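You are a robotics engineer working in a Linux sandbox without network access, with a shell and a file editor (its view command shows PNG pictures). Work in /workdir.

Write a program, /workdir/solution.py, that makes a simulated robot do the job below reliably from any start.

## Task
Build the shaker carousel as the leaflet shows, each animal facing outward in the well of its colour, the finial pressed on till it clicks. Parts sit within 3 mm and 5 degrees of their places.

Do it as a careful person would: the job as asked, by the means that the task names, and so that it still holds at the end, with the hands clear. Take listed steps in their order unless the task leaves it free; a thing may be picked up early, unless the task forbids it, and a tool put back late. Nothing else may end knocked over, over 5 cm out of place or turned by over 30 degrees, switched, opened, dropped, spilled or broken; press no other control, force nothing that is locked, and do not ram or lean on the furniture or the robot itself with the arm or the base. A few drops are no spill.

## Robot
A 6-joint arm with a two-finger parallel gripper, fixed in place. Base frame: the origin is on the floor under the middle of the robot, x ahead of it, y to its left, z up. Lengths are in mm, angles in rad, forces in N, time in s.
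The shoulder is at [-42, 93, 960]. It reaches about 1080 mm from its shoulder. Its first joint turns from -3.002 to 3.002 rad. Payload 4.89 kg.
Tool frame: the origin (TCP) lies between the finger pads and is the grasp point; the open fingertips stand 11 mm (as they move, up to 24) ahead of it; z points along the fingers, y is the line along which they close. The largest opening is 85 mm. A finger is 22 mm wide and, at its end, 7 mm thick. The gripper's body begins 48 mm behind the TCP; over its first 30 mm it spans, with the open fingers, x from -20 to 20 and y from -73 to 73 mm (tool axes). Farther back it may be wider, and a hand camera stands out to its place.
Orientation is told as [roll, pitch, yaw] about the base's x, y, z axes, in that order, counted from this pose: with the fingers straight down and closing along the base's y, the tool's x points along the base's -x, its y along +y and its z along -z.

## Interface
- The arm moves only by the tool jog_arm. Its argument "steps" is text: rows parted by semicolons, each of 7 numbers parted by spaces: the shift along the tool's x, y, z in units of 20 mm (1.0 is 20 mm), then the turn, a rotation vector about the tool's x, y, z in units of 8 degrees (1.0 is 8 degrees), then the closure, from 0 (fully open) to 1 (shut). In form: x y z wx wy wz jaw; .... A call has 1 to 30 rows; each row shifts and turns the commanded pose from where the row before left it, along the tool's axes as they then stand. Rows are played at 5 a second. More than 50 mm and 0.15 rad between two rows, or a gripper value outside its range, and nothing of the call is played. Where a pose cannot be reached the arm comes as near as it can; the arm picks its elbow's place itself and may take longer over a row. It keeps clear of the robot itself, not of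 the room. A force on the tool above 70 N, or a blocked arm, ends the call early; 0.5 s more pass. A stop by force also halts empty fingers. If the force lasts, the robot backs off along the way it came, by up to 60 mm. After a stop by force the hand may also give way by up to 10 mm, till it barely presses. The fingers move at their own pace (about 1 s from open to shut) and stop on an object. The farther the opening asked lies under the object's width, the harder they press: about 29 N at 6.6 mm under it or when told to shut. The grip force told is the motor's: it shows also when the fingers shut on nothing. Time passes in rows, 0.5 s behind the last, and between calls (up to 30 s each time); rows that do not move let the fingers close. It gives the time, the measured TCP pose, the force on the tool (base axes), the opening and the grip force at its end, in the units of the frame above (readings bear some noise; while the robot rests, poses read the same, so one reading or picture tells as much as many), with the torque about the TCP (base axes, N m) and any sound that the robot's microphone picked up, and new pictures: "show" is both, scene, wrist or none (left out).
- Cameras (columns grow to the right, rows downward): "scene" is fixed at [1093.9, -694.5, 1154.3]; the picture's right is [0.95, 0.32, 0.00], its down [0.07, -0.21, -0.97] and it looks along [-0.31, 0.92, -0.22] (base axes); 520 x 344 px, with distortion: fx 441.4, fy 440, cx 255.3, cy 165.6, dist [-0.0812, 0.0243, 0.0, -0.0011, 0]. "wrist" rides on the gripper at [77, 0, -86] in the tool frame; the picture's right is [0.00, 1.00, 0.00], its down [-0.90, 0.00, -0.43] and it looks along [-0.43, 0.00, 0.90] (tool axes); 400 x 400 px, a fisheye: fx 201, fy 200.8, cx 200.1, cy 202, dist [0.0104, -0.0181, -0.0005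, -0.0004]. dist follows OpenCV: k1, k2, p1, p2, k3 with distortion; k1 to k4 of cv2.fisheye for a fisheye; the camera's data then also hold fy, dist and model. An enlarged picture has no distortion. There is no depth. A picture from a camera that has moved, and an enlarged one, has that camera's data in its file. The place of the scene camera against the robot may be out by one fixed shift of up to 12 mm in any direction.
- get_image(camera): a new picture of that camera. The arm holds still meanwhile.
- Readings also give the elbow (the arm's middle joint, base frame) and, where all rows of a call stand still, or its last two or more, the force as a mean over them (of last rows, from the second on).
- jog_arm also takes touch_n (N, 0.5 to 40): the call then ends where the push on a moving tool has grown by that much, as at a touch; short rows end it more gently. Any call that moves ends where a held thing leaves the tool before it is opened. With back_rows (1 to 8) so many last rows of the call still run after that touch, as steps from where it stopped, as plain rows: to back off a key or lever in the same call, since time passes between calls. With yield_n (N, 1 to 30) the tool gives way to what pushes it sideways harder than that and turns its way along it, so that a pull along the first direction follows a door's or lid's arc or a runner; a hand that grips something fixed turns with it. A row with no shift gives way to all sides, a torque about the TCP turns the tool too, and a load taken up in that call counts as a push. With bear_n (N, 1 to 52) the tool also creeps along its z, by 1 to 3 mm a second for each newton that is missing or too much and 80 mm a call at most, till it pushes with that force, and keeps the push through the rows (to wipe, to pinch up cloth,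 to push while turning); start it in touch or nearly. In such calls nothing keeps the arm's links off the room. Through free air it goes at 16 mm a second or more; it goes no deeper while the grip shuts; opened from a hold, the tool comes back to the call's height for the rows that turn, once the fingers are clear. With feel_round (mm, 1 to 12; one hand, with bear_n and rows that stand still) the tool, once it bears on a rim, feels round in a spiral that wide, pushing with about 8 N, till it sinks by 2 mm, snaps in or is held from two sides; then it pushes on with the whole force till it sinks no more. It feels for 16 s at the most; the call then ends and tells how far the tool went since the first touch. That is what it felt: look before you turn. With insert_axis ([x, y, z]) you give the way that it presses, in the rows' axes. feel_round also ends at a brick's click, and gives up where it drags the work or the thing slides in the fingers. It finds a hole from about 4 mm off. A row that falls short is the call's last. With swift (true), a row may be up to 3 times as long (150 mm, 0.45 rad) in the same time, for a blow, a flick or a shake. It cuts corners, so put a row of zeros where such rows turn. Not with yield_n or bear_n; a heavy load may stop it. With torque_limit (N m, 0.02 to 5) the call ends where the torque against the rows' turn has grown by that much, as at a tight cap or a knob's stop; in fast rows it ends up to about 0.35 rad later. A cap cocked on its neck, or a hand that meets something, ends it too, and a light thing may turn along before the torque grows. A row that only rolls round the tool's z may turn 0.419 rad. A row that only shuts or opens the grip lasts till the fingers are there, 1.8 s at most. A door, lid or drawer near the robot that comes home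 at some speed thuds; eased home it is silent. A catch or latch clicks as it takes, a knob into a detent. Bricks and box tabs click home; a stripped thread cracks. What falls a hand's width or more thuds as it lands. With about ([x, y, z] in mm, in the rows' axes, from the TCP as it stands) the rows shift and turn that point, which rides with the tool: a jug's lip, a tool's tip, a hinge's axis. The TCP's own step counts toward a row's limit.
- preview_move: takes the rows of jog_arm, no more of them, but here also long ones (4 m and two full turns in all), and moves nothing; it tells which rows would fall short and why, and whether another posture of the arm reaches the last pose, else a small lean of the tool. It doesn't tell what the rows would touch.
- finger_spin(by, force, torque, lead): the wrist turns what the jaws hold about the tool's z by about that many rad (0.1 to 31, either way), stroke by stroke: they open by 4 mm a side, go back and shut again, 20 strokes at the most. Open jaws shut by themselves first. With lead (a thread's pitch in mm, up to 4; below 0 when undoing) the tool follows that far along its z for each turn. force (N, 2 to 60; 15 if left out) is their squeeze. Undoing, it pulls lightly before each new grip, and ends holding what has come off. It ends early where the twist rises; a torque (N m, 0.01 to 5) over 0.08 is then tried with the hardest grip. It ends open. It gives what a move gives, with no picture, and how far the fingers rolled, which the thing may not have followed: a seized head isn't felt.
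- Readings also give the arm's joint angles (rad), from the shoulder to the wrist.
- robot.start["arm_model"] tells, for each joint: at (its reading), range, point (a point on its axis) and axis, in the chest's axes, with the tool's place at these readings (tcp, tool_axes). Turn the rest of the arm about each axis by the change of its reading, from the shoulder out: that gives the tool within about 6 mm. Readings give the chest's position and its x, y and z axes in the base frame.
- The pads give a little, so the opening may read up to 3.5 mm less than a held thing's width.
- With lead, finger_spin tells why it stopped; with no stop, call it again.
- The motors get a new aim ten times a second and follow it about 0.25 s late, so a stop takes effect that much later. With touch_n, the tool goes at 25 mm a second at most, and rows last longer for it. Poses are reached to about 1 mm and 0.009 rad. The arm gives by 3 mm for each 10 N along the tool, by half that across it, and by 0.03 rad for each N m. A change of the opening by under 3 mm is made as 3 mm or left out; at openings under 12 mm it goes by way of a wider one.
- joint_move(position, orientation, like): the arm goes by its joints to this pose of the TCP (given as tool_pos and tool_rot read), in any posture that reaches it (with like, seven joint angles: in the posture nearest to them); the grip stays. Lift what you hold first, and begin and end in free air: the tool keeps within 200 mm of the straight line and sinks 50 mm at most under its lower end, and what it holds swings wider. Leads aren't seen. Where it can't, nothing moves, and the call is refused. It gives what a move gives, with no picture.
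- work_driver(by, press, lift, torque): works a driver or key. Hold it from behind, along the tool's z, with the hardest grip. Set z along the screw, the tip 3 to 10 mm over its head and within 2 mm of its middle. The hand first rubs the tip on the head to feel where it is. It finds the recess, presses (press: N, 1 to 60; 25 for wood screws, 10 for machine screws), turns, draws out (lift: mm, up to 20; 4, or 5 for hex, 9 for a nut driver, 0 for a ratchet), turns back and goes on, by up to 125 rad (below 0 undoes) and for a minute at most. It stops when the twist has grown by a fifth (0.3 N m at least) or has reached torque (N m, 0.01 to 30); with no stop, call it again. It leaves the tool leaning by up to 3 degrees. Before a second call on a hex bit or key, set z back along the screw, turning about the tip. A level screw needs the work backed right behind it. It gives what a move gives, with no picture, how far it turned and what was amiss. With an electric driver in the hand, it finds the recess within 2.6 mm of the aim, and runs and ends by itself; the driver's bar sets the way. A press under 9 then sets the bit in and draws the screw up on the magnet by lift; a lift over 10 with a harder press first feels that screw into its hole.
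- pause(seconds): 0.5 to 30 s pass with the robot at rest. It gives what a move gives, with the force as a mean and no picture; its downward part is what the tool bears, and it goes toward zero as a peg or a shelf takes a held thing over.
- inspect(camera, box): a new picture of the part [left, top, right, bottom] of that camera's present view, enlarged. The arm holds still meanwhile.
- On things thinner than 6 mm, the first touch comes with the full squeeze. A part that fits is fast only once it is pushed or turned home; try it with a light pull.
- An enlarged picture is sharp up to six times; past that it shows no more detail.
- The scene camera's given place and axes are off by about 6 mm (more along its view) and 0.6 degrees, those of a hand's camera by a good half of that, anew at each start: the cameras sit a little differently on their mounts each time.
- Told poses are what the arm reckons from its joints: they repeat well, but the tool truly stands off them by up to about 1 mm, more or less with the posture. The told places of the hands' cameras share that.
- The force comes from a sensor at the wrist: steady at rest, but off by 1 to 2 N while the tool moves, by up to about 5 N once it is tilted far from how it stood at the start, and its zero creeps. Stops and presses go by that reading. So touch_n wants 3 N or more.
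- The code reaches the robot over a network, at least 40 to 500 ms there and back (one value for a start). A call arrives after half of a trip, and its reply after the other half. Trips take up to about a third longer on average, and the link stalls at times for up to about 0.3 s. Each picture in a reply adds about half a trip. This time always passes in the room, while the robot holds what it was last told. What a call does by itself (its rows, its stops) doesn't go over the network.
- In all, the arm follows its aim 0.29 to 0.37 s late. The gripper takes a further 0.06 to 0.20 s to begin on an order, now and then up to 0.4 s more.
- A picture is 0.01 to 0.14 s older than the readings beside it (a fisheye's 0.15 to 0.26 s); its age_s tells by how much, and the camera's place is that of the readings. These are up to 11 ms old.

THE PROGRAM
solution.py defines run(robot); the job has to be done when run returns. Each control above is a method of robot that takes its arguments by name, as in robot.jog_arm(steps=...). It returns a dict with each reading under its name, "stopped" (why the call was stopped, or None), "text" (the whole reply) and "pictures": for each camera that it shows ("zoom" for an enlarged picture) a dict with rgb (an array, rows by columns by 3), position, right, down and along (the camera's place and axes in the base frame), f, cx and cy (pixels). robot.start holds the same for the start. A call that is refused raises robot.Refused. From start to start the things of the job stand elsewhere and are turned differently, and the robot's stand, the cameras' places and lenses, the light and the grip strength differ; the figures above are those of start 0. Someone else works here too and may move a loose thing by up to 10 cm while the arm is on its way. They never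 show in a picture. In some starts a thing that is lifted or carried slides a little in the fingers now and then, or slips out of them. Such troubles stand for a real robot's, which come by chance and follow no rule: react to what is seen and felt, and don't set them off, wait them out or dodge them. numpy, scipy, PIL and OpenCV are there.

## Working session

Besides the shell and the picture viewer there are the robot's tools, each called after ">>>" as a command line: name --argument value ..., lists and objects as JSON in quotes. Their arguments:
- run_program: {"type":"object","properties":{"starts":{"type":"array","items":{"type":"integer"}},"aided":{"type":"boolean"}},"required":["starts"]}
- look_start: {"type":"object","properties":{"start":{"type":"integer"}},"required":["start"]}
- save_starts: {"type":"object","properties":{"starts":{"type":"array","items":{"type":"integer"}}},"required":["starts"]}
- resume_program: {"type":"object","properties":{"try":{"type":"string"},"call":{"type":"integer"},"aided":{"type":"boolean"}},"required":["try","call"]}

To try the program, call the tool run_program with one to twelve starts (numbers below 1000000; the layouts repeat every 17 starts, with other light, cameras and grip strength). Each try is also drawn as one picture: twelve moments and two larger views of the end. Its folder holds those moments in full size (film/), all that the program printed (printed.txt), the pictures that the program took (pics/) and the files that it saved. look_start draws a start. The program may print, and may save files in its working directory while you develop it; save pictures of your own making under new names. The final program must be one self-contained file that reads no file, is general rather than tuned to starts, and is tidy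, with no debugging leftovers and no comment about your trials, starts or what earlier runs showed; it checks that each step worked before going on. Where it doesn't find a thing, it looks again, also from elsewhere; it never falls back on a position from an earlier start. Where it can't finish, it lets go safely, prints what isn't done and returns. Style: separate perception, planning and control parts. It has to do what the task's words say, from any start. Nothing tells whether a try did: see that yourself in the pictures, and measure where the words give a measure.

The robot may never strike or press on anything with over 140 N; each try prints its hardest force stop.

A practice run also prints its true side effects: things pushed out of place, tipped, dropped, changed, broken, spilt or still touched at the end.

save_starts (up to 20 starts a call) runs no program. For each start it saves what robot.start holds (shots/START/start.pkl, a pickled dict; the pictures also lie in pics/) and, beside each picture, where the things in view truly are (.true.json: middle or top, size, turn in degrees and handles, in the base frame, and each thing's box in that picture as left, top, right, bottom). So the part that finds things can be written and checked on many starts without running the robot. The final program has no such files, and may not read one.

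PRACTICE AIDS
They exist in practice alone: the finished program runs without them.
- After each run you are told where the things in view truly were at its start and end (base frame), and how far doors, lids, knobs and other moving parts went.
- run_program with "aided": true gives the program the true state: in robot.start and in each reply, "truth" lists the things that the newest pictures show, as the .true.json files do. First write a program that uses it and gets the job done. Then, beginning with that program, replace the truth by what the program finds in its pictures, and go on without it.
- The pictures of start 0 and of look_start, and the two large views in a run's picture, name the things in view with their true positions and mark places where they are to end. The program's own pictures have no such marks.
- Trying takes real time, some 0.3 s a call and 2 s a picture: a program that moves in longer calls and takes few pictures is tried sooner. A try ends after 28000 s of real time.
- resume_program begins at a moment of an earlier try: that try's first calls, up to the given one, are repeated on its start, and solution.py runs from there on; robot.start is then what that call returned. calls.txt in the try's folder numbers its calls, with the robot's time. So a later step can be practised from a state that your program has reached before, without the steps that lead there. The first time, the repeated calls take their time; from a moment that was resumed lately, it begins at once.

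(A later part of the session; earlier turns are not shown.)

```bash
cd /workdir; cat dev/p1_geometry.py dev/p2_kit.py dev/p2b_robot.py
```

```text
"""Builds the shaker carousel as its leaflet shows.

Parts of this file: geometry, the kit's shapes, perception, planning, control, and the job itself.
Lengths are in mm, angles in rad. A pose is a 4 x 4 matrix. A part's frame lies in the middle of its
underside, with z along its axis and, for an animal, x the way that it faces.
"""
import re
from collections import Counter
from dataclasses import dataclass, field
from functools import cached_property, lru_cache
from itertools import product

import cv2
import numpy as np
from scipy import ndimage
from scipy.optimize import linear_sum_assignment
from scipy.spatial import cKDTree
from scipy.spatial.transform import Rotation

# ======================================================================================================
# Geometry
# ======================================================================================================

UP = np.array([0.0, 0.0, 1.0])


def norm(v):
    return np.sqrt(np.einsum("...i,...i", v, v))


def unit(v):
    v = np.asarray(v, float)
    return v / (norm(v)[..., None] + 1e-12)


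def wrap(angle):
    return (angle + np.pi) % (2 * np.pi) - np.pi


def heading(angle):
    return np.array([np.cos(angle), np.sin(angle), 0.0])


def azimuth(v):
    return np.arctan2(v[1], v[0])


def turn(vector):
    return Rotation.from_rotvec(vector).as_matrix()


def turn_vector(matrix):
    return Rotation.from_matrix(matrix).as_rotvec()


def frame(position=(0, 0, 0), axes=np.eye(3)):
    pose = np.eye(4)
    pose[:3, :3], pose[:3, 3] = axes, position
    return pose


def standing(position, yaw=0.0):
    return frame(position, turn(yaw * UP))


def shifted(pose, shift):
    return frame(pose[:3, 3] + shift, pose[:3, :3])


def raised(pose, height):
    return shifted(pose, height * UP)


def turned_about(pose, point, vector):
    axes = turn(vector)
    return frame(point + axes @ (pose[:3, 3] - point), axes @ pose[:3, :3])


def inverse(pose):
    return np.linalg.inv(pose)


def apply(pose, points):
    return np.asarray(points, float) @ pose[:3, :3].T + pose[:3, 3]


def yaw_of(pose):
    return np.arctan2(pose[1, 0] - pose[0, 1], pose[0, 0] + pose[1, 1])


def tilt_of(pose):
    return np.arccos(np.clip(pose[2, 2], -1, 1))


def is_near(pose, other):
    return norm(pose[:3, 3] - other[:3, 3]) < 10 and norm(turn_vector(pose[:3, :3].T @ other[:3, :3])) < 0.25


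def across(axis):
    """Two unit vectors square to an axis and to each other."""
    first = unit(np.cross(axis, UP if abs(axis[2]) < 0.9 else [0, 1, 0]))
    return first, np.cross(axis, first)


def circle(count):
    angles = np.arange(count) * 2 * np.pi / count
    return np.stack([np.cos(angles), np.sin(angles)], 1)


class Ball:
    """An ellipsoid, pitched about y, then rolled about x and turned about z (degrees)."""

    def __init__(self, x, y, z, rx, ry, rz, pitch=0.0, roll=0.0, yaw=0.0):
        self.centre, self.radii = np.array([x, y, z], float), np.array([rx, ry, rz], float)
        self.axes = Rotation.from_euler("yxz", [pitch, roll, yaw], degrees=True).as_matrix()
        self.circle = circle(int(np.clip(5 * self.radii.mean(), 8, 64)))

    def outline(self, eye):
        eye = (eye - self.centre) @ self.axes / self.radii
        first, second = across(unit(eye))
        size = np.sqrt(max(1 - 1 / (eye @ eye), 0))
        points = eye / (eye @ eye) + size * self.circle @ [first, second]
        tangents = self.circle @ [second, -first]
        return self.centre + points * self.radii @ self.axes.T, tangents * self.radii @ self.axes.T

    def hides(self, points, eye):
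        scale = self.axes / (self.radii - 0.1)
        start, way = (points - self.centre) @ scale, (eye - points) @ scale
        share = np.clip(-(start * way).sum(1) / (way * way).sum(1), 0, 1)
        return norm(start + share[:, None] * way) < 1

    def skin(self, spacing):
        count = int(4 * np.pi * self.radii.mean() ** 2 / spacing ** 2) + 6
        height = (np.arange(count) + 0.5) * 2 / count - 1
        angle, ring = np.arange(count) * 2.399963, np.sqrt(1 - height ** 2)
        sphere = np.stack([ring * np.cos(angle), ring * np.sin(angle), height], 1)
        return self.centre + sphere * self.radii @ self.axes.T


class Cone:
    """A cylinder or a cut cone between two points. Ends that blend into other solids show no rim."""

    def __init__(self, x0, y0, z0, r0, x1, y1, z1, r1, rims=True):
        self.start, end = np.array([x0, y0, z0], float), np.array([x1, y1, z1], float)
        self.length, self.axis = norm(end - self.start), unit(end - self.start)
        self.radius, self.slope = r0, (r1 - r0) / self.length
        self.plane = np.array(across(self.axis))
        self.rims = [Ring(*centre, r, self.axis) for centre, r in ((self.start, r0), (end, r1)) if rims]
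        self.stations = np.arange(1, self.length - 0.5, 1.5)[:, None]

    def outline(self, eye):
        curves = [(np.zeros((0, 3)),) * 2] + [rim.outline(eye) for rim in self.rims]
        side = self.plane @ (eye - self.start)
        cosine = (self.radius + self.slope * (eye - self.start) @ self.axis) / (norm(side) + 1e-9)
        if abs(cosine) < 1:
            for angle in azimuth(side) + np.arccos(cosine) * np.array([-1, 1]):
                out = heading(angle)[:2] @ self.plane
                line = self.axis + self.slope * out
                points = self.start + self.radius * out + self.stations * line
                curves.append((points, np.broadcast_to(line, points.shape)))
        return [np.vstack(column) for column in zip(*curves)]

    def hides(self, points, eye):
        start, way = points - self.start, eye - points
        height, climb = start @ self.axis, way @ self.axis + 1e-9
        ends = np.sort([(0.05 - height) / climb, (self.length - 0.05 - height) / climb], 0)
        enter, leave = np.maximum(ends[0], 0), np.minimum(ends[1], 1)
        side, drift = start @ self.plane.T, way @ self.plane.T
        radius, growth = self.radius - 0.1 + self.slope * height, self.slope * climb
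        a = (drift * drift).sum(1) - growth ** 2
        b = (side * drift).sum(1) - radius * growth
        shares = np.array([enter, leave, np.clip(-b / (a + 1e-12), enter, leave)])
        outside = a * shares ** 2 + 2 * b * shares + (side * side).sum(1) - radius ** 2
        return (enter < leave) & (outside.min(0) < 0)

    def skin(self, spacing):
        end = self.radius + self.slope * self.length
        steps = int(self.length * np.hypot(1, self.slope) / spacing) + 2
        levels = [(h, self.radius + self.slope * h) for h in np.linspace(0, self.length, steps)]
        levels += [(self.length, r) for r in np.arange(end - spacing, 0, -spacing)]
        return np.vstack([self.start + h * self.axis + r * circle(int(6.3 * r / spacing) + 4) @ self.plane
                          for h, r in levels])


class Cup(Cone):
    """An upright ring wall round a floor."""

    def __init__(self, x, y, floor, rim, inner, outer):
        super().__init__(x, y, floor, outer, x, y, rim, outer)
        self.inner = inner
        self.rims += [Ring(x, y, floor, inner), Ring(x, y, rim, inner)]

    def hides(self, points, eye):
        start, way = points - self.start, eye - points
        leaving = start + way * np.maximum((self.length - start[:, 2:]) / way[:, 2:], 0)
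        through_mouth = np.maximum(norm(start[:, :2]), norm(leaving[:, :2])) < self.inner + 0.1
        return super().hides(points, eye) & ~through_mouth


class Ring:
    """A circular edge that hides nothing: the mouth of a hole, the border of a stripe."""

    def __init__(self, x, y, z, radius, axis=UP):
        first, second = across(axis)
        around = circle(int(np.clip(4 * radius, 12, 72)))
        self.points = [x, y, z] + radius * around @ [first, second]
        self.tangents = around @ [second, -first]

    def outline(self, eye):
        return self.points, self.tangents


class Line:
    """A straight edge that hides nothing."""

    def __init__(self, x0, y0, z0, x1, y1, z1):
        self.points = np.linspace([x0, y0, z0], [x1, y1, z1], 14)
        self.tangents = np.broadcast_to(self.points[1] - self.points[0], self.points.shape)

    def outline(self, eye):
        return self.points, self.tangents


class Box:
    """A box along the axes of its frame."""

    def __init__(self, low, high):
        self.low, self.high = np.minimum(low, high), np.maximum(low, high)

    def hides(self, points, eye):
        way = eye - points + 1e-9
        ends = np.sort([(self.low - points) / way, (self.high - points) / way], 0)
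        return np.maximum(ends[0].max(1), 0) < np.minimum(ends[1].min(1), 1)

    def skin(self, spacing):
        """Only the corners, whatever the spacing."""
        return np.stack(np.meshgrid(*zip(self.low, self.high)), -1).reshape(-1, 3)

    def distance(self, points):
        """Distance of points from the box; below zero inside it."""
        beyond = np.maximum(self.low - points, points - self.high)
        return norm(np.maximum(beyond, 0)) + np.minimum(beyond.max(1), 0)


class Shape:
    """A rigid thing made of solids, with further edges drawn on them. It rests on the first, standing or lying."""

    def __init__(self, solids, marks=()):
        self.solids, self.marks = list(solids), list(marks)
        self.skin, self.sole = np.vstack([solid.skin(4.0) for solid in self.solids]), self.solids[0].skin(4.0)
        self.height, self.radius = self.skin[:, 2].max(), norm(self.skin[:, :2]).max()
        self.middle = UP * (self.height + self.skin[:, 2].min()) / 2
        self.reach = norm(self.skin - self.middle).max()

    def hides(self, points, eye):
        return np.any([solid.hides(points, eye) for solid in self.solids], 0)

    def outline(self, eye):
        """The edges seen from a point of the shape's frame, as points and tangents."""
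        curves = [piece.outline(eye) for piece in self.solids + self.marks]
        points, tangents = (np.vstack(column) for column in zip(*curves))
        seen = ~self.hides(points, eye)
        return points[seen], unit(tangents[seen])


# ======================================================================================================
# The kit
# ======================================================================================================

def lathe(*levels, rims=True):
    """A turned body from its radius at several heights."""
    return [Cone(0, 0, z0, r0, 0, 0, z1, r1, rims) for (z0, r0), (z1, r1) in zip(levels, levels[1:])]


def pair(x, y, z, rx, ry, rz, pitch=0.0, roll=0.0):
    """An ellipsoid and its mirror image."""
    return [Ball(x, side * y, z, rx, ry, rz, pitch, side * roll) for side in (1, -1)]


def limbs(x0, y0, z0, r0, x1, y1, z1, r1):
    """A cone and its mirror image."""
    return [Cone(x0, side * y0, z0, r0, x1, side * y1, z1, r1, False) for side in (1, -1)]


def shaker(*solids):
    return Shape(lathe((0, 18.4), (6.8, 18.4)) + list(solids))


def sitting(*solids):
    """The body that cat, dog and fox share."""
    return shaker(
        Ball(0, 0, 21.8, 17.6, 16.8, 16.6), *lathe((25.5, 17.2), (53.3, 9.5), rims=False),
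        Ball(3.1, 0, 63.2, 12.2, 13.4, 12.5), *pair(14.7, 5.9, 67.5, 1.2, 1.4, 1.4),
        *pair(13.6, 7, 26.6, 3.7, 4.3, 15.4), *pair(15.2, 8.9, 11.8, 6.7, 4.8, 4.3),
        *pair(-1.2, 13.4, 18.1, 9.6, 5.1, 11.4, 0, -4), *solids)


def column(radius, height, pin, top):
    stripes = [Ring(0, 0, z, radius) for z in (6.9, 11.4, height - 12.6, height - 8.1)]
    return Shape(lathe((0, radius), (height - 0.5, radius)) + lathe((height - 0.5, pin), (top - 0.7, pin)),
                 stripes + [Ring(0, 0, 0, 4.7)])


def ring_of_wells(radius, *paints):
    """The frames of a tray's wells, anticlockwise: x points outward."""
    angles = np.arange(len(paints)) * 2 * np.pi / len(paints)
    return {paint: standing(radius * heading(angle) + UP * WELL_FLOOR, angle) for paint, angle in zip(paints, angles)}


def tray(radius, hole, wells):
    walls = [Cup(*pose[:2, 3], WELL_FLOOR, WELL_RIM, 19.5, 24.6) for pose in wells.values()]
    return Shape(lathe((0, radius), (WELL_FLOOR, radius)) + lathe((WELL_FLOOR, 16), (27.9, 16)) + walls,
                 [Ring(0, 0, 27.9, hole)])


def canopy():
    stripes = [Line(*(82 * way + 8.1 * UP), *(32 * way + 17.9 * UP))
               for way in map(heading, np.arange(16) * np.pi / 8)]
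    return Shape(lathe((0, 84.2), (7.7, 84.2), (21.4, 14.2), (34.7, 14.2)), stripes + [Ring(0, 0, 34.7, 3.8)])


def finial():
    knob = lathe((11, 10.9), (14.3, 5), (19.5, 8.2), rims=False) + lathe((22.5, 8.1), (27, 5.9), rims=False)
    return Shape(lathe((0, 10.9), (11, 10.9)) + knob + [Ball(0, 0, 21, 8.6, 8.6, 4.5), Ball(0, 0, 26, 5.9, 5.9, 5.3)],
                 [Ring(0, 0, 0, 4.3)])


@dataclass(eq=False, repr=False)
class Part:
    name: str
    shape: Shape
    colour: tuple                       # red, green and blue, as shares of the table's
    grip: tuple = None                  # lowest and highest level for the pads, and the width there
    carrier: "Part" = None              # the part that it rests on
    seat: np.ndarray = None             # its pose on that part
    lead_in: float = 0.0                # how far above its seat it meets the pin or the well's rim
    folds: int = 0                      # its edges look the same so many times in a turn; 0: always
    spots: list = field(default_factory=list)       # places and colours that tell those turns apart
    is_animal: bool = False

    @property
    def is_disc(self):
        return self.shape.radius > 50

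    @property
    def storey(self):
        """The height of its underside in the finished carousel."""
        return self.carrier.storey + self.seat[2, 3] if self.carrier else 0.0


WELL_FLOOR, WELL_RIM = 6.5, 11.5
LARGE_WELLS = ring_of_wells(85.0, "white", "pink", "orange", "blue", "brown", "green", "black")
SMALL_WELLS = ring_of_wells(53.1, "yellow", "purple", "red", "teal")

POINTED_EARS = limbs(1.6, 8.1, 70.7, 5, 1.6, 10.7, 81.1, 0.4)
THIN_TAIL = Cone(-17.7, 9.4, 21.5, 2.3, -15.2, 6.5, 39.7, 2.3, False)
CAT = sitting(Ball(13.6, 0, 60, 4.4, 7.1, 5.3), Ball(18, 0, 61.9, 1.9, 1.8, 2), *POINTED_EARS, THIN_TAIL)
DOG = sitting(Ball(14.6, 0, 60.1, 8.9, 6.6, 5.5), Ball(24.1, 0, 61.8, 1.9, 1.8, 2),
              *pair(1.5, 14.4, 62.5, 6.4, 2.9, 10.2), THIN_TAIL)
FOX = sitting(Ball(15.5, 0, 60.6, 8.7, 3.9, 4, -3), Ball(24.1, 0, 61.8, 1.9, 1.8, 2), *POINTED_EARS,
              Ball(-15.1, 7.9, 29.4, 4.3, 5.7, 19.5), Ball(-14.6, 8, 45.7, 3.5, 4, 6.2))
HEN = shaker(
    Ball(-1.5, 0, 22.5, 17.4, 15.2, 14.4), *pair(-1.7, 13.8, 25.3, 12.9, 3.1, 7.9, 3, -4),
    Ball(9.6, 0, 41.9, 7.2, 7.4, 14.5), Ball(10.2, 0, 55.1, 7.7, 7, 7.3), Ball(18.7, 0, 55.1, 2.9, 1.5, 1.2),
    Ball(17.7, 0, 48.8, 1.4, 1.3, 3.5), Ball(6.4, 0, 62.7, 2.4, 1.3, 3.6), Ball(10.5, 0, 64.3, 2.4, 1.3, 3.6),
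    Ball(14.7, 0, 62.7, 2.4, 1.3, 3.6), *pair(14.5, 5.7, 57, 1.3, 1.2, 1.4),
    Ball(-16.2, 0, 38.4, 3.4, 2.2, 11.1, -10), *pair(-15.6, 5.1, 36.6, 3.7, 2.1, 11.3, -13, -13))
PIG = shaker(
    Ball(-3.2, 0, 27.2, 16.1, 13.3, 12.9), Ball(10.7, 0, 30.7, 8.4, 8.9, 9), Ball(18.9, 0, 29.2, 2.2, 4.7, 3.5),
    *pair(16.3, 3.9, 35.6, 1.3, 1.4, 1.3), *pair(10.5, 6.7, 40.2, 1.8, 2.9, 4, 0, -19),
    *limbs(8, 6.8, 6, 3.1, 8, 6.8, 21, 3.1), *limbs(-11.5, 6.6, 6, 3.1, -11.5, 6.6, 21, 3.1),
    Ball(-20.3, 0, 31.3, 2.4, 0.8, 2.7))
RABBIT = shaker(
    Ball(-2.7, 0, 20.7, 14.9, 13.2, 14.3), Ball(4.4, 0, 25.2, 7.9, 10, 11.1), Ball(9.4, 0, 39.2, 10, 8.6, 8),
    Ball(18.6, 0, 40.5, 1.2, 1.2, 1.2), *pair(4, 4.4, 57.9, 2.1, 3, 14, -14, -7),
    *pair(-4, 11.3, 17, 10.6, 4.6, 9), *pair(10.6, 6.5, 10.8, 6.3, 3.6, 3.4), Ball(-17.5, 0, 17.5, 4.2, 4.3, 4.3))
BEAR = shaker(
    Ball(-1.6, 0, 27.9, 13.1, 14.6, 19.8), Cone(-1.3, 0, 6, 10.8, -1.1, 0, 13.5, 11, False),
    *lathe((42.8, 10.5), (46, 10.7), rims=False), Ball(0.7, 0, 56.8, 11.4, 12.8, 12.1),
    Ball(11.6, 0, 53.7, 5.1, 5.4, 4.4), Ball(16.2, 0, 55.3, 2, 1.9, 1.9), *pair(11.4, 4.8, 61, 1.4, 1.3, 1.3),
    *pair(0, 9.6, 67.4, 2.2, 4.1, 4.3), *pair(5, 13.6, 34.4, 3.9, 3.7, 10.4, -28),
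    *pair(8.7, 9.6, 13, 8.5, 5.2, 5.2), Ball(9.8, 0, 28, 3.4, 8.8, 11.9))
OWL = shaker(
    *lathe((6.8, 12.4), (19.2, 16), (49, 15.3), rims=False), Ball(0, 0, 49.5, 15.2, 15.1, 17),
    *pair(2.4, 9.8, 64.6, 2.2, 2.2, 5.9, 0, -25), *pair(13.3, 6.5, 51.3, 2.4, 6.7, 6.8),
    *pair(15.2, 6.4, 51.2, 1.6, 3.6, 3.6), Ball(16.3, 0, 44.8, 1.8, 1.5, 3.7),
    *pair(-2.6, 15.1, 30.8, 9.3, 3, 15.7), *pair(13.1, 4.8, 9, 3.7, 3.2, 2.5))

WOOD = (1.34, 0.97, 0.61)
PAINTS = {
    "white": (1.16, 0.98, 0.86), "pink": (1.27, 0.78, 0.76), "orange": (0.94, 0.51, 0.30),
    "blue": (0.44, 0.51, 0.66), "brown": (0.57, 0.40, 0.32), "green": (0.53, 0.61, 0.38),
    "black": (0.29, 0.27, 0.27), "yellow": (1.09, 0.82, 0.37), "purple": (0.63, 0.43, 0.58),
    "red": (0.74, 0.32, 0.28), "teal": (0.41, 0.57, 0.53)}


def level(height):
    return frame(UP * height)


def animal(name, shape, grip, carrier):
    paint = name.split()[0]
    return Part(name, shape, PAINTS[paint], grip, carrier, {**LARGE_WELLS, **SMALL_WELLS}[paint],
                lead_in=WELL_RIM - WELL_FLOOR, folds=1, is_animal=True)


def well_spots(wells):
    return [(pose[:3, 3], PAINTS[paint]) for paint, pose in wells.items()]


FOOT = Part("foot", Shape(lathe((0, 95), (14.7, 95), (20, 90.1)) + lathe((20, 3.9), (75.5, 3.9))),
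            (0.74, 0.44, 0.30))
BEARING = Part("bearing", Shape(lathe((0, 21), (9.6, 21)), [Ring(0, 0, 9.6, 4.5)]), (1.23, 0.86, 0.32),
               (2.5, 10, 42), FOOT, level(20), 56)
LARGE_TRAY = Part("large tray", tray(113, 4.2, LARGE_WELLS), WOOD,
                  (13, 28, 32), BEARING, level(10), 46, 7, well_spots(LARGE_WELLS))
THICK_COLUMN = Part("thick column", column(14.9, 66, 4.8, 112), (0.81, 0.38, 0.32),
                    (46, 66, 30), LARGE_TRAY, level(28), 18)
SMALL_TRAY = Part("small tray", tray(79.8, 4.9, SMALL_WELLS), WOOD,
                  (13, 28, 32), THICK_COLUMN, level(66), 46, 4, well_spots(SMALL_WELLS))
THIN_COLUMN = Part("thin column", column(12.4, 64, 3.8, 109), (0.45, 0.50, 0.59),
                   (43, 64, 25), SMALL_TRAY, level(28), 18)
CANOPY = Part("canopy", canopy(), (1.10, 0.70, 0.60), (23, 35, 28.4), THIN_COLUMN, level(64), 45, 16,
              [(60 * heading((index + 0.5) * np.pi / 8) + 12.4 * UP, PAINTS[("red", "white")[index % 2]])
               for index in range(16)])
FINIAL = Part("finial", finial(), (0.79, 0.58, 0.27), (4, 13, 22), CANOPY, level(35), 10)

# In this order the shakers keep their tray nearly balanced.
LOWER_SHAKERS = [
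    animal("white hen", HEN, (12, 34, 33.5), LARGE_TRAY),
    animal("blue rabbit", RABBIT, (10, 30, 31.5), LARGE_TRAY),
    animal("green owl", OWL, (16, 45, 36), LARGE_TRAY),
    animal("pink pig", PIG, (16, 38, 26.6), LARGE_TRAY),
    animal("brown bear", BEAR, (18, 44, 34.5), LARGE_TRAY),
    animal("black cat", CAT, (14, 32, 37), LARGE_TRAY),
    animal("orange fox", FOX, (14, 32, 37), LARGE_TRAY)]
UPPER_SHAKERS = [
    animal("yellow hen", HEN, (12, 34, 33.5), SMALL_TRAY),
    animal("red dog", DOG, (14, 32, 37), SMALL_TRAY),
    animal("purple owl", OWL, (16, 45, 36), SMALL_TRAY),
    animal("teal bear", BEAR, (18, 44, 34.5), SMALL_TRAY)]
STEPS = [BEARING, LARGE_TRAY, *LOWER_SHAKERS, THICK_COLUMN, SMALL_TRAY, *UPPER_SHAKERS, THIN_COLUMN, CANOPY, FINIAL]
PARTS = [FOOT] + STEPS
DECKS = {FOOT: 20.0, LARGE_TRAY: WELL_FLOOR, SMALL_TRAY: WELL_FLOOR, CANOPY: 13.0}     # where a fallen thing may rest


# ======================================================================================================
# The robot's body
# ======================================================================================================

FULL_OPENING = 85.2
PAD_WIDTH, PAD_LENGTH = 22.0, 37.5
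FINGERS_DOWN = np.diag([-1.0, 1.0, -1.0])


def tool_axes(yaw, lean=0.0):
    """Fingers down, then leant towards the heading yaw; the camera is on the side away from it."""
    return turn(yaw * UP) @ turn([0, -lean, 0]) @ FINGERS_DOWN


def fingertip(opening):
    """How far the fingertips stand ahead of the TCP."""
    return np.sqrt(57.5 ** 2 - (opening / 2 - 5.7) ** 2) - 33


@lru_cache(None)
def hand(opening):
    """The gripper without its camera, in the tool frame."""
    gap, tip = opening / 2, fingertip(opening)
    boxes = [Box([-20, -42, -100], [20, 42, -47]), Box([-38, -38, -200], [38, 38, -95]),
             Box([-56, -20, -120], [-30, 20, -80])]
    for side in (1, -1):
        boxes += [Box([-11, side * gap, tip], [11, side * (gap + 7.5), tip - 7]),
                  Box([-11, side * gap, tip - 7], [11, side * (gap + 14), tip - PAD_LENGTH]),
                  Box([-19, side * gap, tip - PAD_LENGTH], [19, side * (gap + 15), tip - 58]),
                  Box([-15, side * (gap + 15), tip - 43], [15, side * (gap + 34), tip - 58]),
                  Box([-20, side * gap * 0.75, tip - 58], [20, side * (63 + opening / 8), -82])]
    return Shape(boxes)


CAMERA = Shape([Box([35, -15, -125], [96, 15, -79])])


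@dataclass
class Posture:
    swing: float
    pitch: float                        # of the wrist
    bend: float
    roll: float
    span: float                         # from the shoulder to the wrist
    joints: np.ndarray                  # their places, from the elbow on

    @property
    def angles(self):
        return np.array([self.swing, self.pitch, self.bend, self.roll])

    @property
    def room(self):
        """How far the arm is from the nearest of its limits: 0 is at the limit, 1 is a safe margin."""
        rooms = [2.95 - abs(self.swing), 1.63 - abs(self.pitch - 0.275), 1.27 - abs(self.bend - np.pi / 2),
                 3.05 - abs(self.roll)]
        return min(min(rooms) / 0.05, (816 - self.span) / 8, (self.span - 290) / 8)


class Linkage:
    """The arm's joints, elbow up."""

    UPPER_ARM, FOREARM, SIDESTEP, WRIST, TOOL = 425.0, 392.0, 134.0, 100.0, 242.0
    THICKNESS = 50.0

    def __init__(self, start):
        self.shoulder = np.array(start["chest position"]) + start["arm_model"]["point"][0]

    def bearing(self, point):
        return azimuth(point - self.shoulder)

    def radius(self, point):
        return norm((point - self.shoulder)[..., :2])

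    def point(self, bearing, radius, height):
        return np.append((self.shoulder + radius * heading(bearing))[:2], height)

    def solve(self, pose):
        x, _, z = pose[:3, :3].T
        wrist = pose[:3, 3] - self.TOOL * z - self.shoulder
        swing = azimuth(wrist) - np.arcsin(min(self.SIDESTEP / norm(wrist[:2]), 1))
        ahead, side = heading(swing), heading(swing + np.pi / 2)
        link = unit(np.cross(z, side))
        knuckle = wrist - self.WRIST * link
        span = np.hypot(knuckle @ ahead, knuckle[2])
        rise = np.arctan2(knuckle[2], knuckle @ ahead) + np.arccos(np.clip(
            (span ** 2 + self.UPPER_ARM ** 2 - self.FOREARM ** 2) / (2 * span * self.UPPER_ARM), -1, 1))
        elbow = self.UPPER_ARM * (np.cos(rise) * ahead + np.sin(rise) * UP)
        joints = self.shoulder + [elbow, knuckle - self.SIDESTEP * side, knuckle, wrist]
        return Posture(swing, np.arctan2(link[2], link @ ahead), np.arccos(side @ z),
                       np.arctan2(np.cross(x, link) @ z, -link @ x), span, joints)

    def reaches(self, pose, room=1.0):
        return self.solve(pose).room > room

    @staticmethod
    def axes(swing, pitch, bend, roll):
        side = heading(swing + np.pi / 2)
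        link = np.cos(pitch) * heading(swing) + np.sin(pitch) * UP
        z = np.cos(bend) * side + np.sin(bend) * np.cross(side, link)
        x = -np.cos(roll) * link - np.sin(roll) * np.cross(z, link)
        return np.column_stack([x, np.cross(z, x), z])

    def sweep(self, first, last):
        """Poses from one to the other, swinging about the arm's stand, the wrist within its range."""
        angles = [self.solve(pose).angles for pose in (first, last)]
        places = [np.array([self.bearing(p), self.radius(p), p[2]]) for p in (first[:3, 3], last[:3, 3])]
        count = int(max(norm(last[:3, 3] - first[:3, 3]) / 15, np.abs(angles[1] - angles[0]).max() / 0.1)) + 2
        return [frame(self.point(*place), self.axes(*turns))
                for place, turns in zip(np.linspace(*places, count), np.linspace(*angles, count))]
```

```bash
cd /workdir; cat dev/p3_perception.py dev/p3b_survey.py
```

```text
# ======================================================================================================
# Perception: fitting shapes to pictures
# ======================================================================================================

def camera_pose(picture):
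    axes = np.column_stack([picture["right"], picture["down"], picture["along"]])
    return frame(picture["position"], Rotation.from_matrix(axes).as_matrix())


def hidden(points, eye, screens):
    """Which points lie behind one of the screens, each a shape with its pose."""
    result = np.zeros(len(points), bool)
    rays = unit(points - eye)
    for shape, pose in screens:
        middle = apply(pose, shape.middle) - eye
        near = ~result & (norm(np.cross(rays, middle)) < shape.reach)
        if near.any():
            local = inverse(pose)
            result[near] = shape.hides(apply(local, points[near]), apply(local, eye))
    return result


class Mount:
    """The pose of the hand's camera in the tool frame: as told, and as calibrated."""

    def __init__(self, told):
        self.told = self.pose = told


class View:
    """An undistorted picture from the hand's camera."""

    DIRECTIONS = 8

    def __init__(self, picture, tool, mount, opening):
        self.rgb, self.tool, self.mount, self.opening = picture["rgb"], tool, mount, opening
        self.focal, self.centre = picture["f"], np.array([picture["cx"], picture["cy"]])
        self.size = np.array(self.rgb.shape[1::-1])
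        self.image = cv2.GaussianBlur(np.sqrt(self.rgb.astype(np.float32) / 255), (0, 0), 0.8)

    @property
    def pose(self):
        return self.tool @ self.mount.pose

    @property
    def eye(self):
        return self.pose[:3, 3]

    def project(self, points):
        seen = apply(inverse(self.pose), points)
        return seen[..., :2] / np.maximum(seen[..., 2:], 1) * self.focal + self.centre

    def ray(self, pixels):
        plane = (pixels - self.centre) / self.focal
        return np.concatenate([plane, np.ones_like(plane[..., :1])], -1) @ self.pose[:3, :3].T

    def at_height(self, pixels, height):
        rays = self.ray(pixels)
        return self.eye + rays * (height - self.eye[2]) / rays[..., 2:]

    def scale(self, point):
        """Pixels for each mm at a point."""
        return self.focal / max((point - self.eye) @ self.pose[:3, 2], 20)

    def shows(self, points, screens=()):
        pixels = self.project(points)
        inside = ((pixels > 3) & (pixels < self.size - 4)).all(1)
        return inside & ~hidden(points, self.eye, [(hand(self.opening), self.tool), *screens])

    def colours(self, points):
        x, y = np.clip(np.round(self.project(points)).astype(int), 0, self.size - 1).T
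        return self.rgb[y, x].astype(float)

    def outline(self, shape, pose, screens=()):
        """The edges of a shape that this picture shows: points, their pixels and the normals there."""
        points, tangents = shape.outline(apply(inverse(pose), self.eye))
        points, tangents = apply(pose, points), tangents @ pose[:3, :3].T
        seen = self.shows(points, screens)
        pixels = self.project(points[seen])
        along = unit(self.project(points[seen] + 0.1 * tangents[seen]) - pixels)
        return points[seen], pixels, along[:, ::-1] * [1, -1]

    @cached_property
    def edge_maps(self):
        """At half size, for each direction: how clearly an edge runs square to it."""
        small = self.image[::2, ::2]
        dx, dy = cv2.Sobel(small, -1, 1, 0) / 8, cv2.Sobel(small, -1, 0, 1) / 8
        maps = np.array([norm(dx * c + dy * s) for c, s in circle(2 * self.DIRECTIONS)[:self.DIRECTIONS]], np.float32)
        maps = (maps - np.roll(maps, self.DIRECTIONS // 2, 0)) / (maps.max(0) + 0.025)
        return np.array([cv2.GaussianBlur(edges, (0, 0), 0.9) for edges in maps])

    def slide(self, pixels, normals, reach):
        """The shift of an outline, of up to reach pixels, that lays it best on edges, and how well."""
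        half = int(min(reach / 2, 70)) + 1
        maps = np.pad(self.edge_maps, ((0, 0), (half, half), (half, half)))
        directions = np.round(azimuth(normals.T) / np.pi * self.DIRECTIONS).astype(int) % self.DIRECTIONS
        votes = np.zeros((2 * half + 1, 2 * half + 1), np.float32)
        for (x, y), direction in zip(np.round(pixels / 2).astype(int), directions):
            votes += maps[direction, y:y + len(votes), x:x + len(votes)]
        y, x = np.unravel_index(votes.argmax(), votes.shape)
        return 2 * np.array([x - half, y - half]), votes.max() / (len(pixels) + 30)

    def sample(self, pixels):
        return cv2.remap(self.image, pixels.astype(np.float32), None, cv2.INTER_LINEAR, borderMode=cv2.BORDER_REPLICATE)

    def support(self, pixels, normals):
        """How well an outline lies on edges that run its way: about 0.5 for a good fit."""
        crosswise, lengthwise = (norm(self.sample((pixels + way)[None]) - self.sample((pixels - way)[None]))
                                 for way in (normals, normals[:, ::-1] * [1, -1]))
        return float(np.sum((crosswise - lengthwise) / (np.hypot(crosswise, lengthwise) + 0.03)) / (len(pixels) + 10))

    def match(self, pixels, normals, reach):
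        """For each point, how far along its normal the nearest clear edge lies, and how clear it is."""
        steps = np.arange(-reach - 1, reach + 1.01, 0.5)
        line = pixels[:, None] + steps[:, None] * normals[:, None]
        along = normals[:, None, ::-1] * [1, -1]
        profile = sum(self.sample(line + side * along) for side in (-1.5, 0, 1.5)) / 3
        slope = norm(profile[:, 2:] - profile[:, :-2])
        before, here, after, steps = slope[:, :-2], slope[:, 1:-1], slope[:, 2:], steps[2:-2]
        merit = np.minimum(here, 0.08) * (here >= before) * (here > after) * np.exp(-0.85 * (steps / reach) ** 2)
        best = np.arange(len(pixels)), merit.argmax(1)
        bend = before[best] - 2 * here[best] + after[best] - 1e-9
        offsets = steps[best[1]] + 0.25 * np.clip((before[best] - after[best]) / bend, -2, 2)
        return offsets, np.clip((here[best] - 0.008) / 0.03, 0, 1) * (merit[best] > 0)


@dataclass
class Edges:
    """An outline matched to a picture. Gaps are in mm; moving a point along its pull closes its gap."""
    points: np.ndarray
    pulls: np.ndarray
    normals: np.ndarray
    gaps: np.ndarray
    weights: np.ndarray
    grain: float

    @classmethod
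    def find(cls, view, shape, pose, screens, reach, offset):
        """Offset, in mm along the picture's axes, is where the outline is expected; reach is how far off it."""
        points, pixels, normals = view.outline(shape, pose, screens)
        if len(points) < 12:
            return None
        scale = view.scale(apply(pose, shape.middle))
        gaps, weights = view.match(pixels + offset * scale, normals, max(2.0, reach * scale))
        pulls = np.column_stack([((view.project(points + 0.1 * axis) - pixels) * normals).sum(1)
                                 for axis in np.eye(3)]) / 0.1 / scale
        return cls(points, pulls, normals, gaps / scale + normals @ offset, weights, max(0.25, 0.7 / scale))

    def motion(self, pivot):
        """How the gaps close with a shift of the points and a turn about the pivot."""
        return np.hstack([self.pulls, np.cross(self.points - pivot, self.pulls)])


def solve_gaps(matches, motions, strayed, slack, reach, play):
    """Robust least squares. Each picture may also be off by about play mm, as the arm's readings are."""
    count = len(slack)
    stiffness = 1 / np.concatenate([slack, np.full(2 * len(matches), play)]) ** 2
    strayed = np.append(strayed, np.zeros(2 * len(matches)))
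    step = np.zeros(len(stiffness))
    for tolerance in (3 * reach, reach / 2, reach / 3, reach / 3):
        normal, pull = np.diag(stiffness), -stiffness * strayed
        for index, (edges, motion) in enumerate(zip(matches, motions)):
            rows = np.hstack([motion, np.kron(np.eye(len(matches))[index], edges.normals)])
            misses = (edges.gaps - rows @ step) / max(tolerance, edges.grain)
            weights = edges.weights / (1 + misses ** 2) ** 2 / edges.grain ** 2 * 150 / (len(rows) + 150)
            normal, pull = normal + rows.T @ (rows * weights[:, None]), pull + rows.T @ (edges.gaps * weights)
        step = np.linalg.solve(normal, pull)
    return step[:count], step[count:].reshape(-1, 2)


@dataclass
class Fit:
    pose: np.ndarray
    support: float                      # how well the outline lies on edges, in the worst picture


def best_of(fits):
    return max(fits, key=lambda fit: fit.support)


SEEN, CLEARLY_SEEN = 0.3, 0.42          # the least support of an outline for that
STANDS = np.array([20, 20, 0.3, 1e-4, 1e-4, 0.5])
FALLEN = np.array([10, 10, 1.5, 0.2, 0.2, 0.4])
PROPPED = np.array([10, 10, 10, 0.2, 0.2, 0.4])
IN_HAND = np.array([3, 3, 1, 0.1, 0.1, 0.15])
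ON_CAROUSEL = np.array([10, 10, 0.5, 0.004, 0.004, 0.3])


def refine(shape, pose, views, screens=(), slack=STANDS, reaches=(2.0, 1.5, 1.0, 0.8, 0.6, 0.6)):
    """Moves a shape till its outline lies on the pictures' edges. Slack: how freely, in mm and rad."""
    strayed, offsets = np.zeros(6), np.zeros((len(views), 2))
    for reach in reaches:
        matches = [Edges.find(view, shape, pose, screens, reach, offset) for view, offset in zip(views, offsets)]
        if any(edges is None for edges in matches):
            return Fit(pose, 0.0)
        motions = [edges.motion(pose[:3, 3]) for edges in matches]
        step, offsets = solve_gaps(matches, motions, strayed, slack, reach, 0.3 if len(views) > 1 else 0.01)
        pose = shifted(turned_about(pose, pose[:3, 3], step[3:]), step[:3])
        strayed += step
    supports = []
    for view, offset in zip(views, offsets):
        _, pixels, normals = view.outline(shape, pose, screens)
        supports.append(view.support(pixels + offset * view.scale(pose[:3, 3]), normals) if len(pixels) else 0.0)
    return Fit(pose, min(supports))


def search(shape, guesses, view, screens=(), reach=12.0, slack=STANDS, tries=4):
    """The best fit in one picture from several guesses, each of which may lie up to reach mm aside."""
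    ranked = []
    for pose in guesses:
        _, pixels, normals = view.outline(shape, pose, screens)
        middle = apply(pose, shape.middle)
        shift, score = view.slide(pixels, normals, reach * view.scale(middle))
        ranked.append((score, shifted(pose, view.at_height(view.project(middle) + shift, middle[2]) - middle)))
    ranked.sort(key=lambda entry: -entry[0])
    return best_of(refine(shape, pose, [view], screens, slack) for _, pose in ranked[:tries])


def track(shape, likely, others, view, screens, slack):
    """The fit of a thing that probably has one of the likely poses, but may be off them or near one of the others."""
    near = best_of(refine(shape, pose, [view], screens, slack, (1.0, 1.0, 0.8, 0.6, 0.6)) for pose in likely)
    loose = [refine(shape, pose, [view], screens, slack, (4, 3, 2, 1.5, 1, 0.8, 0.6, 0.6)) for pose in likely]
    far = best_of([*loose, search(shape, [*likely, *others], view, screens, 5, slack, 2 + len(others) // 8)])
    return far if far.support > near.support + 0.02 else near


def spun(pose, *angles):
    return [pose @ standing((0, 0, 0), angle) for angle in angles]


def adjust_mount(mount, views, foot):
    """Fits the camera's mount and the foot's place together. Returns the foot's pose."""
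    slack = np.array([30, 30, 3, 4, 4, 4, 0.008, 0.008, 0.008])
    strayed = np.zeros(9)
    for reach in (None, None, 2.5, 2.0, 1.5, 1.0, 1.0, 0.8):
        if reach is None:
            scales = [view.scale(foot[:3, 3]) for view in views]
            offsets = [view.slide(*view.outline(FOOT.shape, foot)[1:], 25 * scale)[0] / scale
                       for view, scale in zip(views, scales)]
        matches = [Edges.find(view, FOOT.shape, foot, (), reach or 2.5, offset) for view, offset in zip(views, offsets)]
        motions = [np.hstack([edges.pulls, -edges.motion(view.eye) @ np.kron(np.eye(2), view.pose[:3, :3])])
                   for view, edges in zip(views, matches)]
        step, offsets = solve_gaps(matches, motions, strayed, slack, reach or 6.0, 0.3)
        foot, mount.pose = shifted(foot, step[:3]), mount.pose @ frame(step[3:6], turn(step[6:]))
        strayed += step
    return foot


def calibrate(mount, views, foot):
    """Corrects the camera's mount from views of the foot from all round. Returns the foot's fit."""
    results = []
    for depth in (0, -5, 5):
        mount.pose = mount.told @ level(depth)
        results.append((refine(FOOT.shape, adjust_mount(mount, views, foot), views, reaches=(0.8, 0.8)), mount.pose))
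    fit, mount.pose = max(results, key=lambda result: result[0].support)
    return fit


# ======================================================================================================
# Perception: a chart of the table
# ======================================================================================================

def hue(rgb):
    """Blue against red, and green against both, on a log scale: the same in light and shade."""
    red, green, blue = np.moveaxis(np.log(np.asarray(rgb, np.float32) + 4), -1, 0)
    return np.stack([blue - red, green - (red + blue) / 2], -1)


def commonest_hue(view, centre, radius):
    """The hue that most of a round patch of the table has."""
    patch = centre + np.vstack([r * circle(int(r)) for r in np.arange(20, radius, 8)]) @ np.eye(3)[:2]
    hues = hue(view.colours(patch[view.shows(patch)]))
    scaled = hues / Sight.HUE_RANGE
    best = scaled[cKDTree(scaled).query_ball_point(scaled, 0.4, return_length=True).argmax()]
    return np.median(hues[norm(scaled - best) < 1], 0)


class Sight:
    """A wide view with its pixels sorted: bare table, something else, or hidden by a known thing."""

    HUE_RANGE = np.array([0.11, 0.045])

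    def __init__(self, view, table_hue, height, screens):
        self.view = view
        rgb = cv2.GaussianBlur(view.rgb.astype(np.float32), (0, 0), 1.0)
        grey = rgb.mean(2)
        even = np.hypot(*np.gradient(np.log(grey + 4))) < 0.035
        alike = even & (norm((hue(rgb) - table_hue) / self.HUE_RANGE) < 1)
        bare = alike & (grey > 0.45 * np.median(grey[alike] if alike.any() else grey))
        for _ in range(2):
            share = cv2.GaussianBlur(bare.astype(np.float32), (0, 0), 20) + 1e-3
            self.light = (cv2.GaussianBlur(rgb * bare[..., None], (0, 0), 20) + 1e-3 * rgb[bare].mean(0)
                          if bare.any() else rgb + 1) / share[..., None]
            bare = alike & (grey > 0.66 * self.light.mean(2))
        labels, _ = ndimage.label(ndimage.binary_opening(bare, np.ones((2, 2))))
        bare = (labels > 0) & (np.bincount(labels.ravel())[labels] > 120)
        coarse = np.stack(np.meshgrid(*(np.arange(1.5, size, 4) for size in view.size)), -1)
        blind = hidden(view.at_height(coarse, height).reshape(-1, 3), view.eye,
                       [(hand(view.opening), view.tool), *screens]).reshape(coarse.shape[:2])
        blind = np.kron(ndimage.binary_dilation(blind, iterations=2), np.ones((4, 4), bool))
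        self.labels = np.dstack([bare & ~blind, ~bare & ~blind]).astype(np.uint8)
        self.tints = rgb / self.light

    def at(self, points):
        """Whether bare table is seen at these points, whether something else is, and its colour."""
        pixels = np.round(self.view.project(points)).astype(int)
        inside = ((pixels >= 0) & (pixels < self.view.size)).all(-1)
        x, y = np.moveaxis(np.clip(pixels, 0, self.view.size - 1), -1, 0)
        return self.labels[y, x, 0] * inside, self.labels[y, x, 1] * inside, self.tints[y, x]


@dataclass
class Blob:
    position: np.ndarray
    radius: float
    height: float
    colour: np.ndarray


class Chart:
    """What several sights show of the table's top: its extent, and where something stands on it."""

    CELL = 2.0

    def __init__(self, sights, height):
        self.sights, self.height = sights, height
        eyes = np.array([sight.view.eye[:2] for sight in sights])
        low, high = eyes.min(0) - 480, eyes.max(0) + 480
        x, y = np.meshgrid(*(np.arange(a, b, self.CELL) for a, b in zip(low, high)))
        self.places = np.dstack([x, y, np.full_like(x, height)])
        bare, other = self.count(self.places)
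        labels, _ = ndimage.label(ndimage.binary_opening(bare > 0, iterations=3))
        top = np.argwhere(labels == np.bincount(labels.ravel())[1:].argmax() + 1)[:, ::-1].astype(np.int32)
        self.table = cv2.fillConvexPoly(np.zeros(x.shape, np.uint8), cv2.convexHull(top), 1) > 0
        self.taken = ndimage.binary_opening(self.table & (bare == 0) & (other > 0), iterations=2)
        self.bare = self.table & (bare > 0)

    def count(self, points):
        """In how many sights these points lie before bare table, and in how many before something else."""
        return np.sum([sight.at(points)[:2] for sight in self.sights], 0)

    @cached_property
    def depths(self):
        return ndimage.distance_transform_edt(self.table) * self.CELL

    def inland(self, points):
        """How far these points are from the table's edge."""
        cells = np.round((points - self.places[0, 0])[..., 1::-1] / self.CELL).astype(int)
        return self.depths[tuple(np.clip(cells, 0, np.array(self.table.shape) - 1).T)]

    def within(self, centre, radius):
        return norm(self.places[..., :2] - centre[:2]) < radius

    def tops(self, places, limit):
        """How high something can be at these places, given where the table shows behind it."""
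        levels = np.arange(4, limit, 4)
        filled = self.count(places[:, None] + levels[:, None] * UP)[0] == 0
        return 2 + 4 * np.cumprod(filled, 1).sum(1)

    def peaks(self, mask, smallest):
        """Places and radii of circles that fill the mask, the largest first."""
        depth = ndimage.distance_transform_edt(mask) * self.CELL
        smooth, found = ndimage.gaussian_filter(depth, 1.5), []
        while depth.max() > smallest:
            cell = np.unravel_index(smooth.argmax(), smooth.shape)
            if depth[cell] > smallest:
                found.append((self.places[cell], depth[cell]))
            spent = self.within(self.places[cell], depth[cell] + 14)
            depth[spent] = smooth[spent] = 0
        return found

    def blob(self, position, radius):
        height = self.tops(position[None], 130)[0]
        ring = 0.4 * min(radius, 20) * circle(8) @ np.eye(3)[:2]
        points = position + np.vstack([ring + UP * share * min(height, 70) for share in (0.25, 0.45, 0.65)])
        colours = np.vstack([tints[other > 0] for _, other, tints in (sight.at(points) for sight in self.sights)])
        return Blob(position, radius, height, np.median(colours, 0) if len(colours) else np.ones(3))
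```

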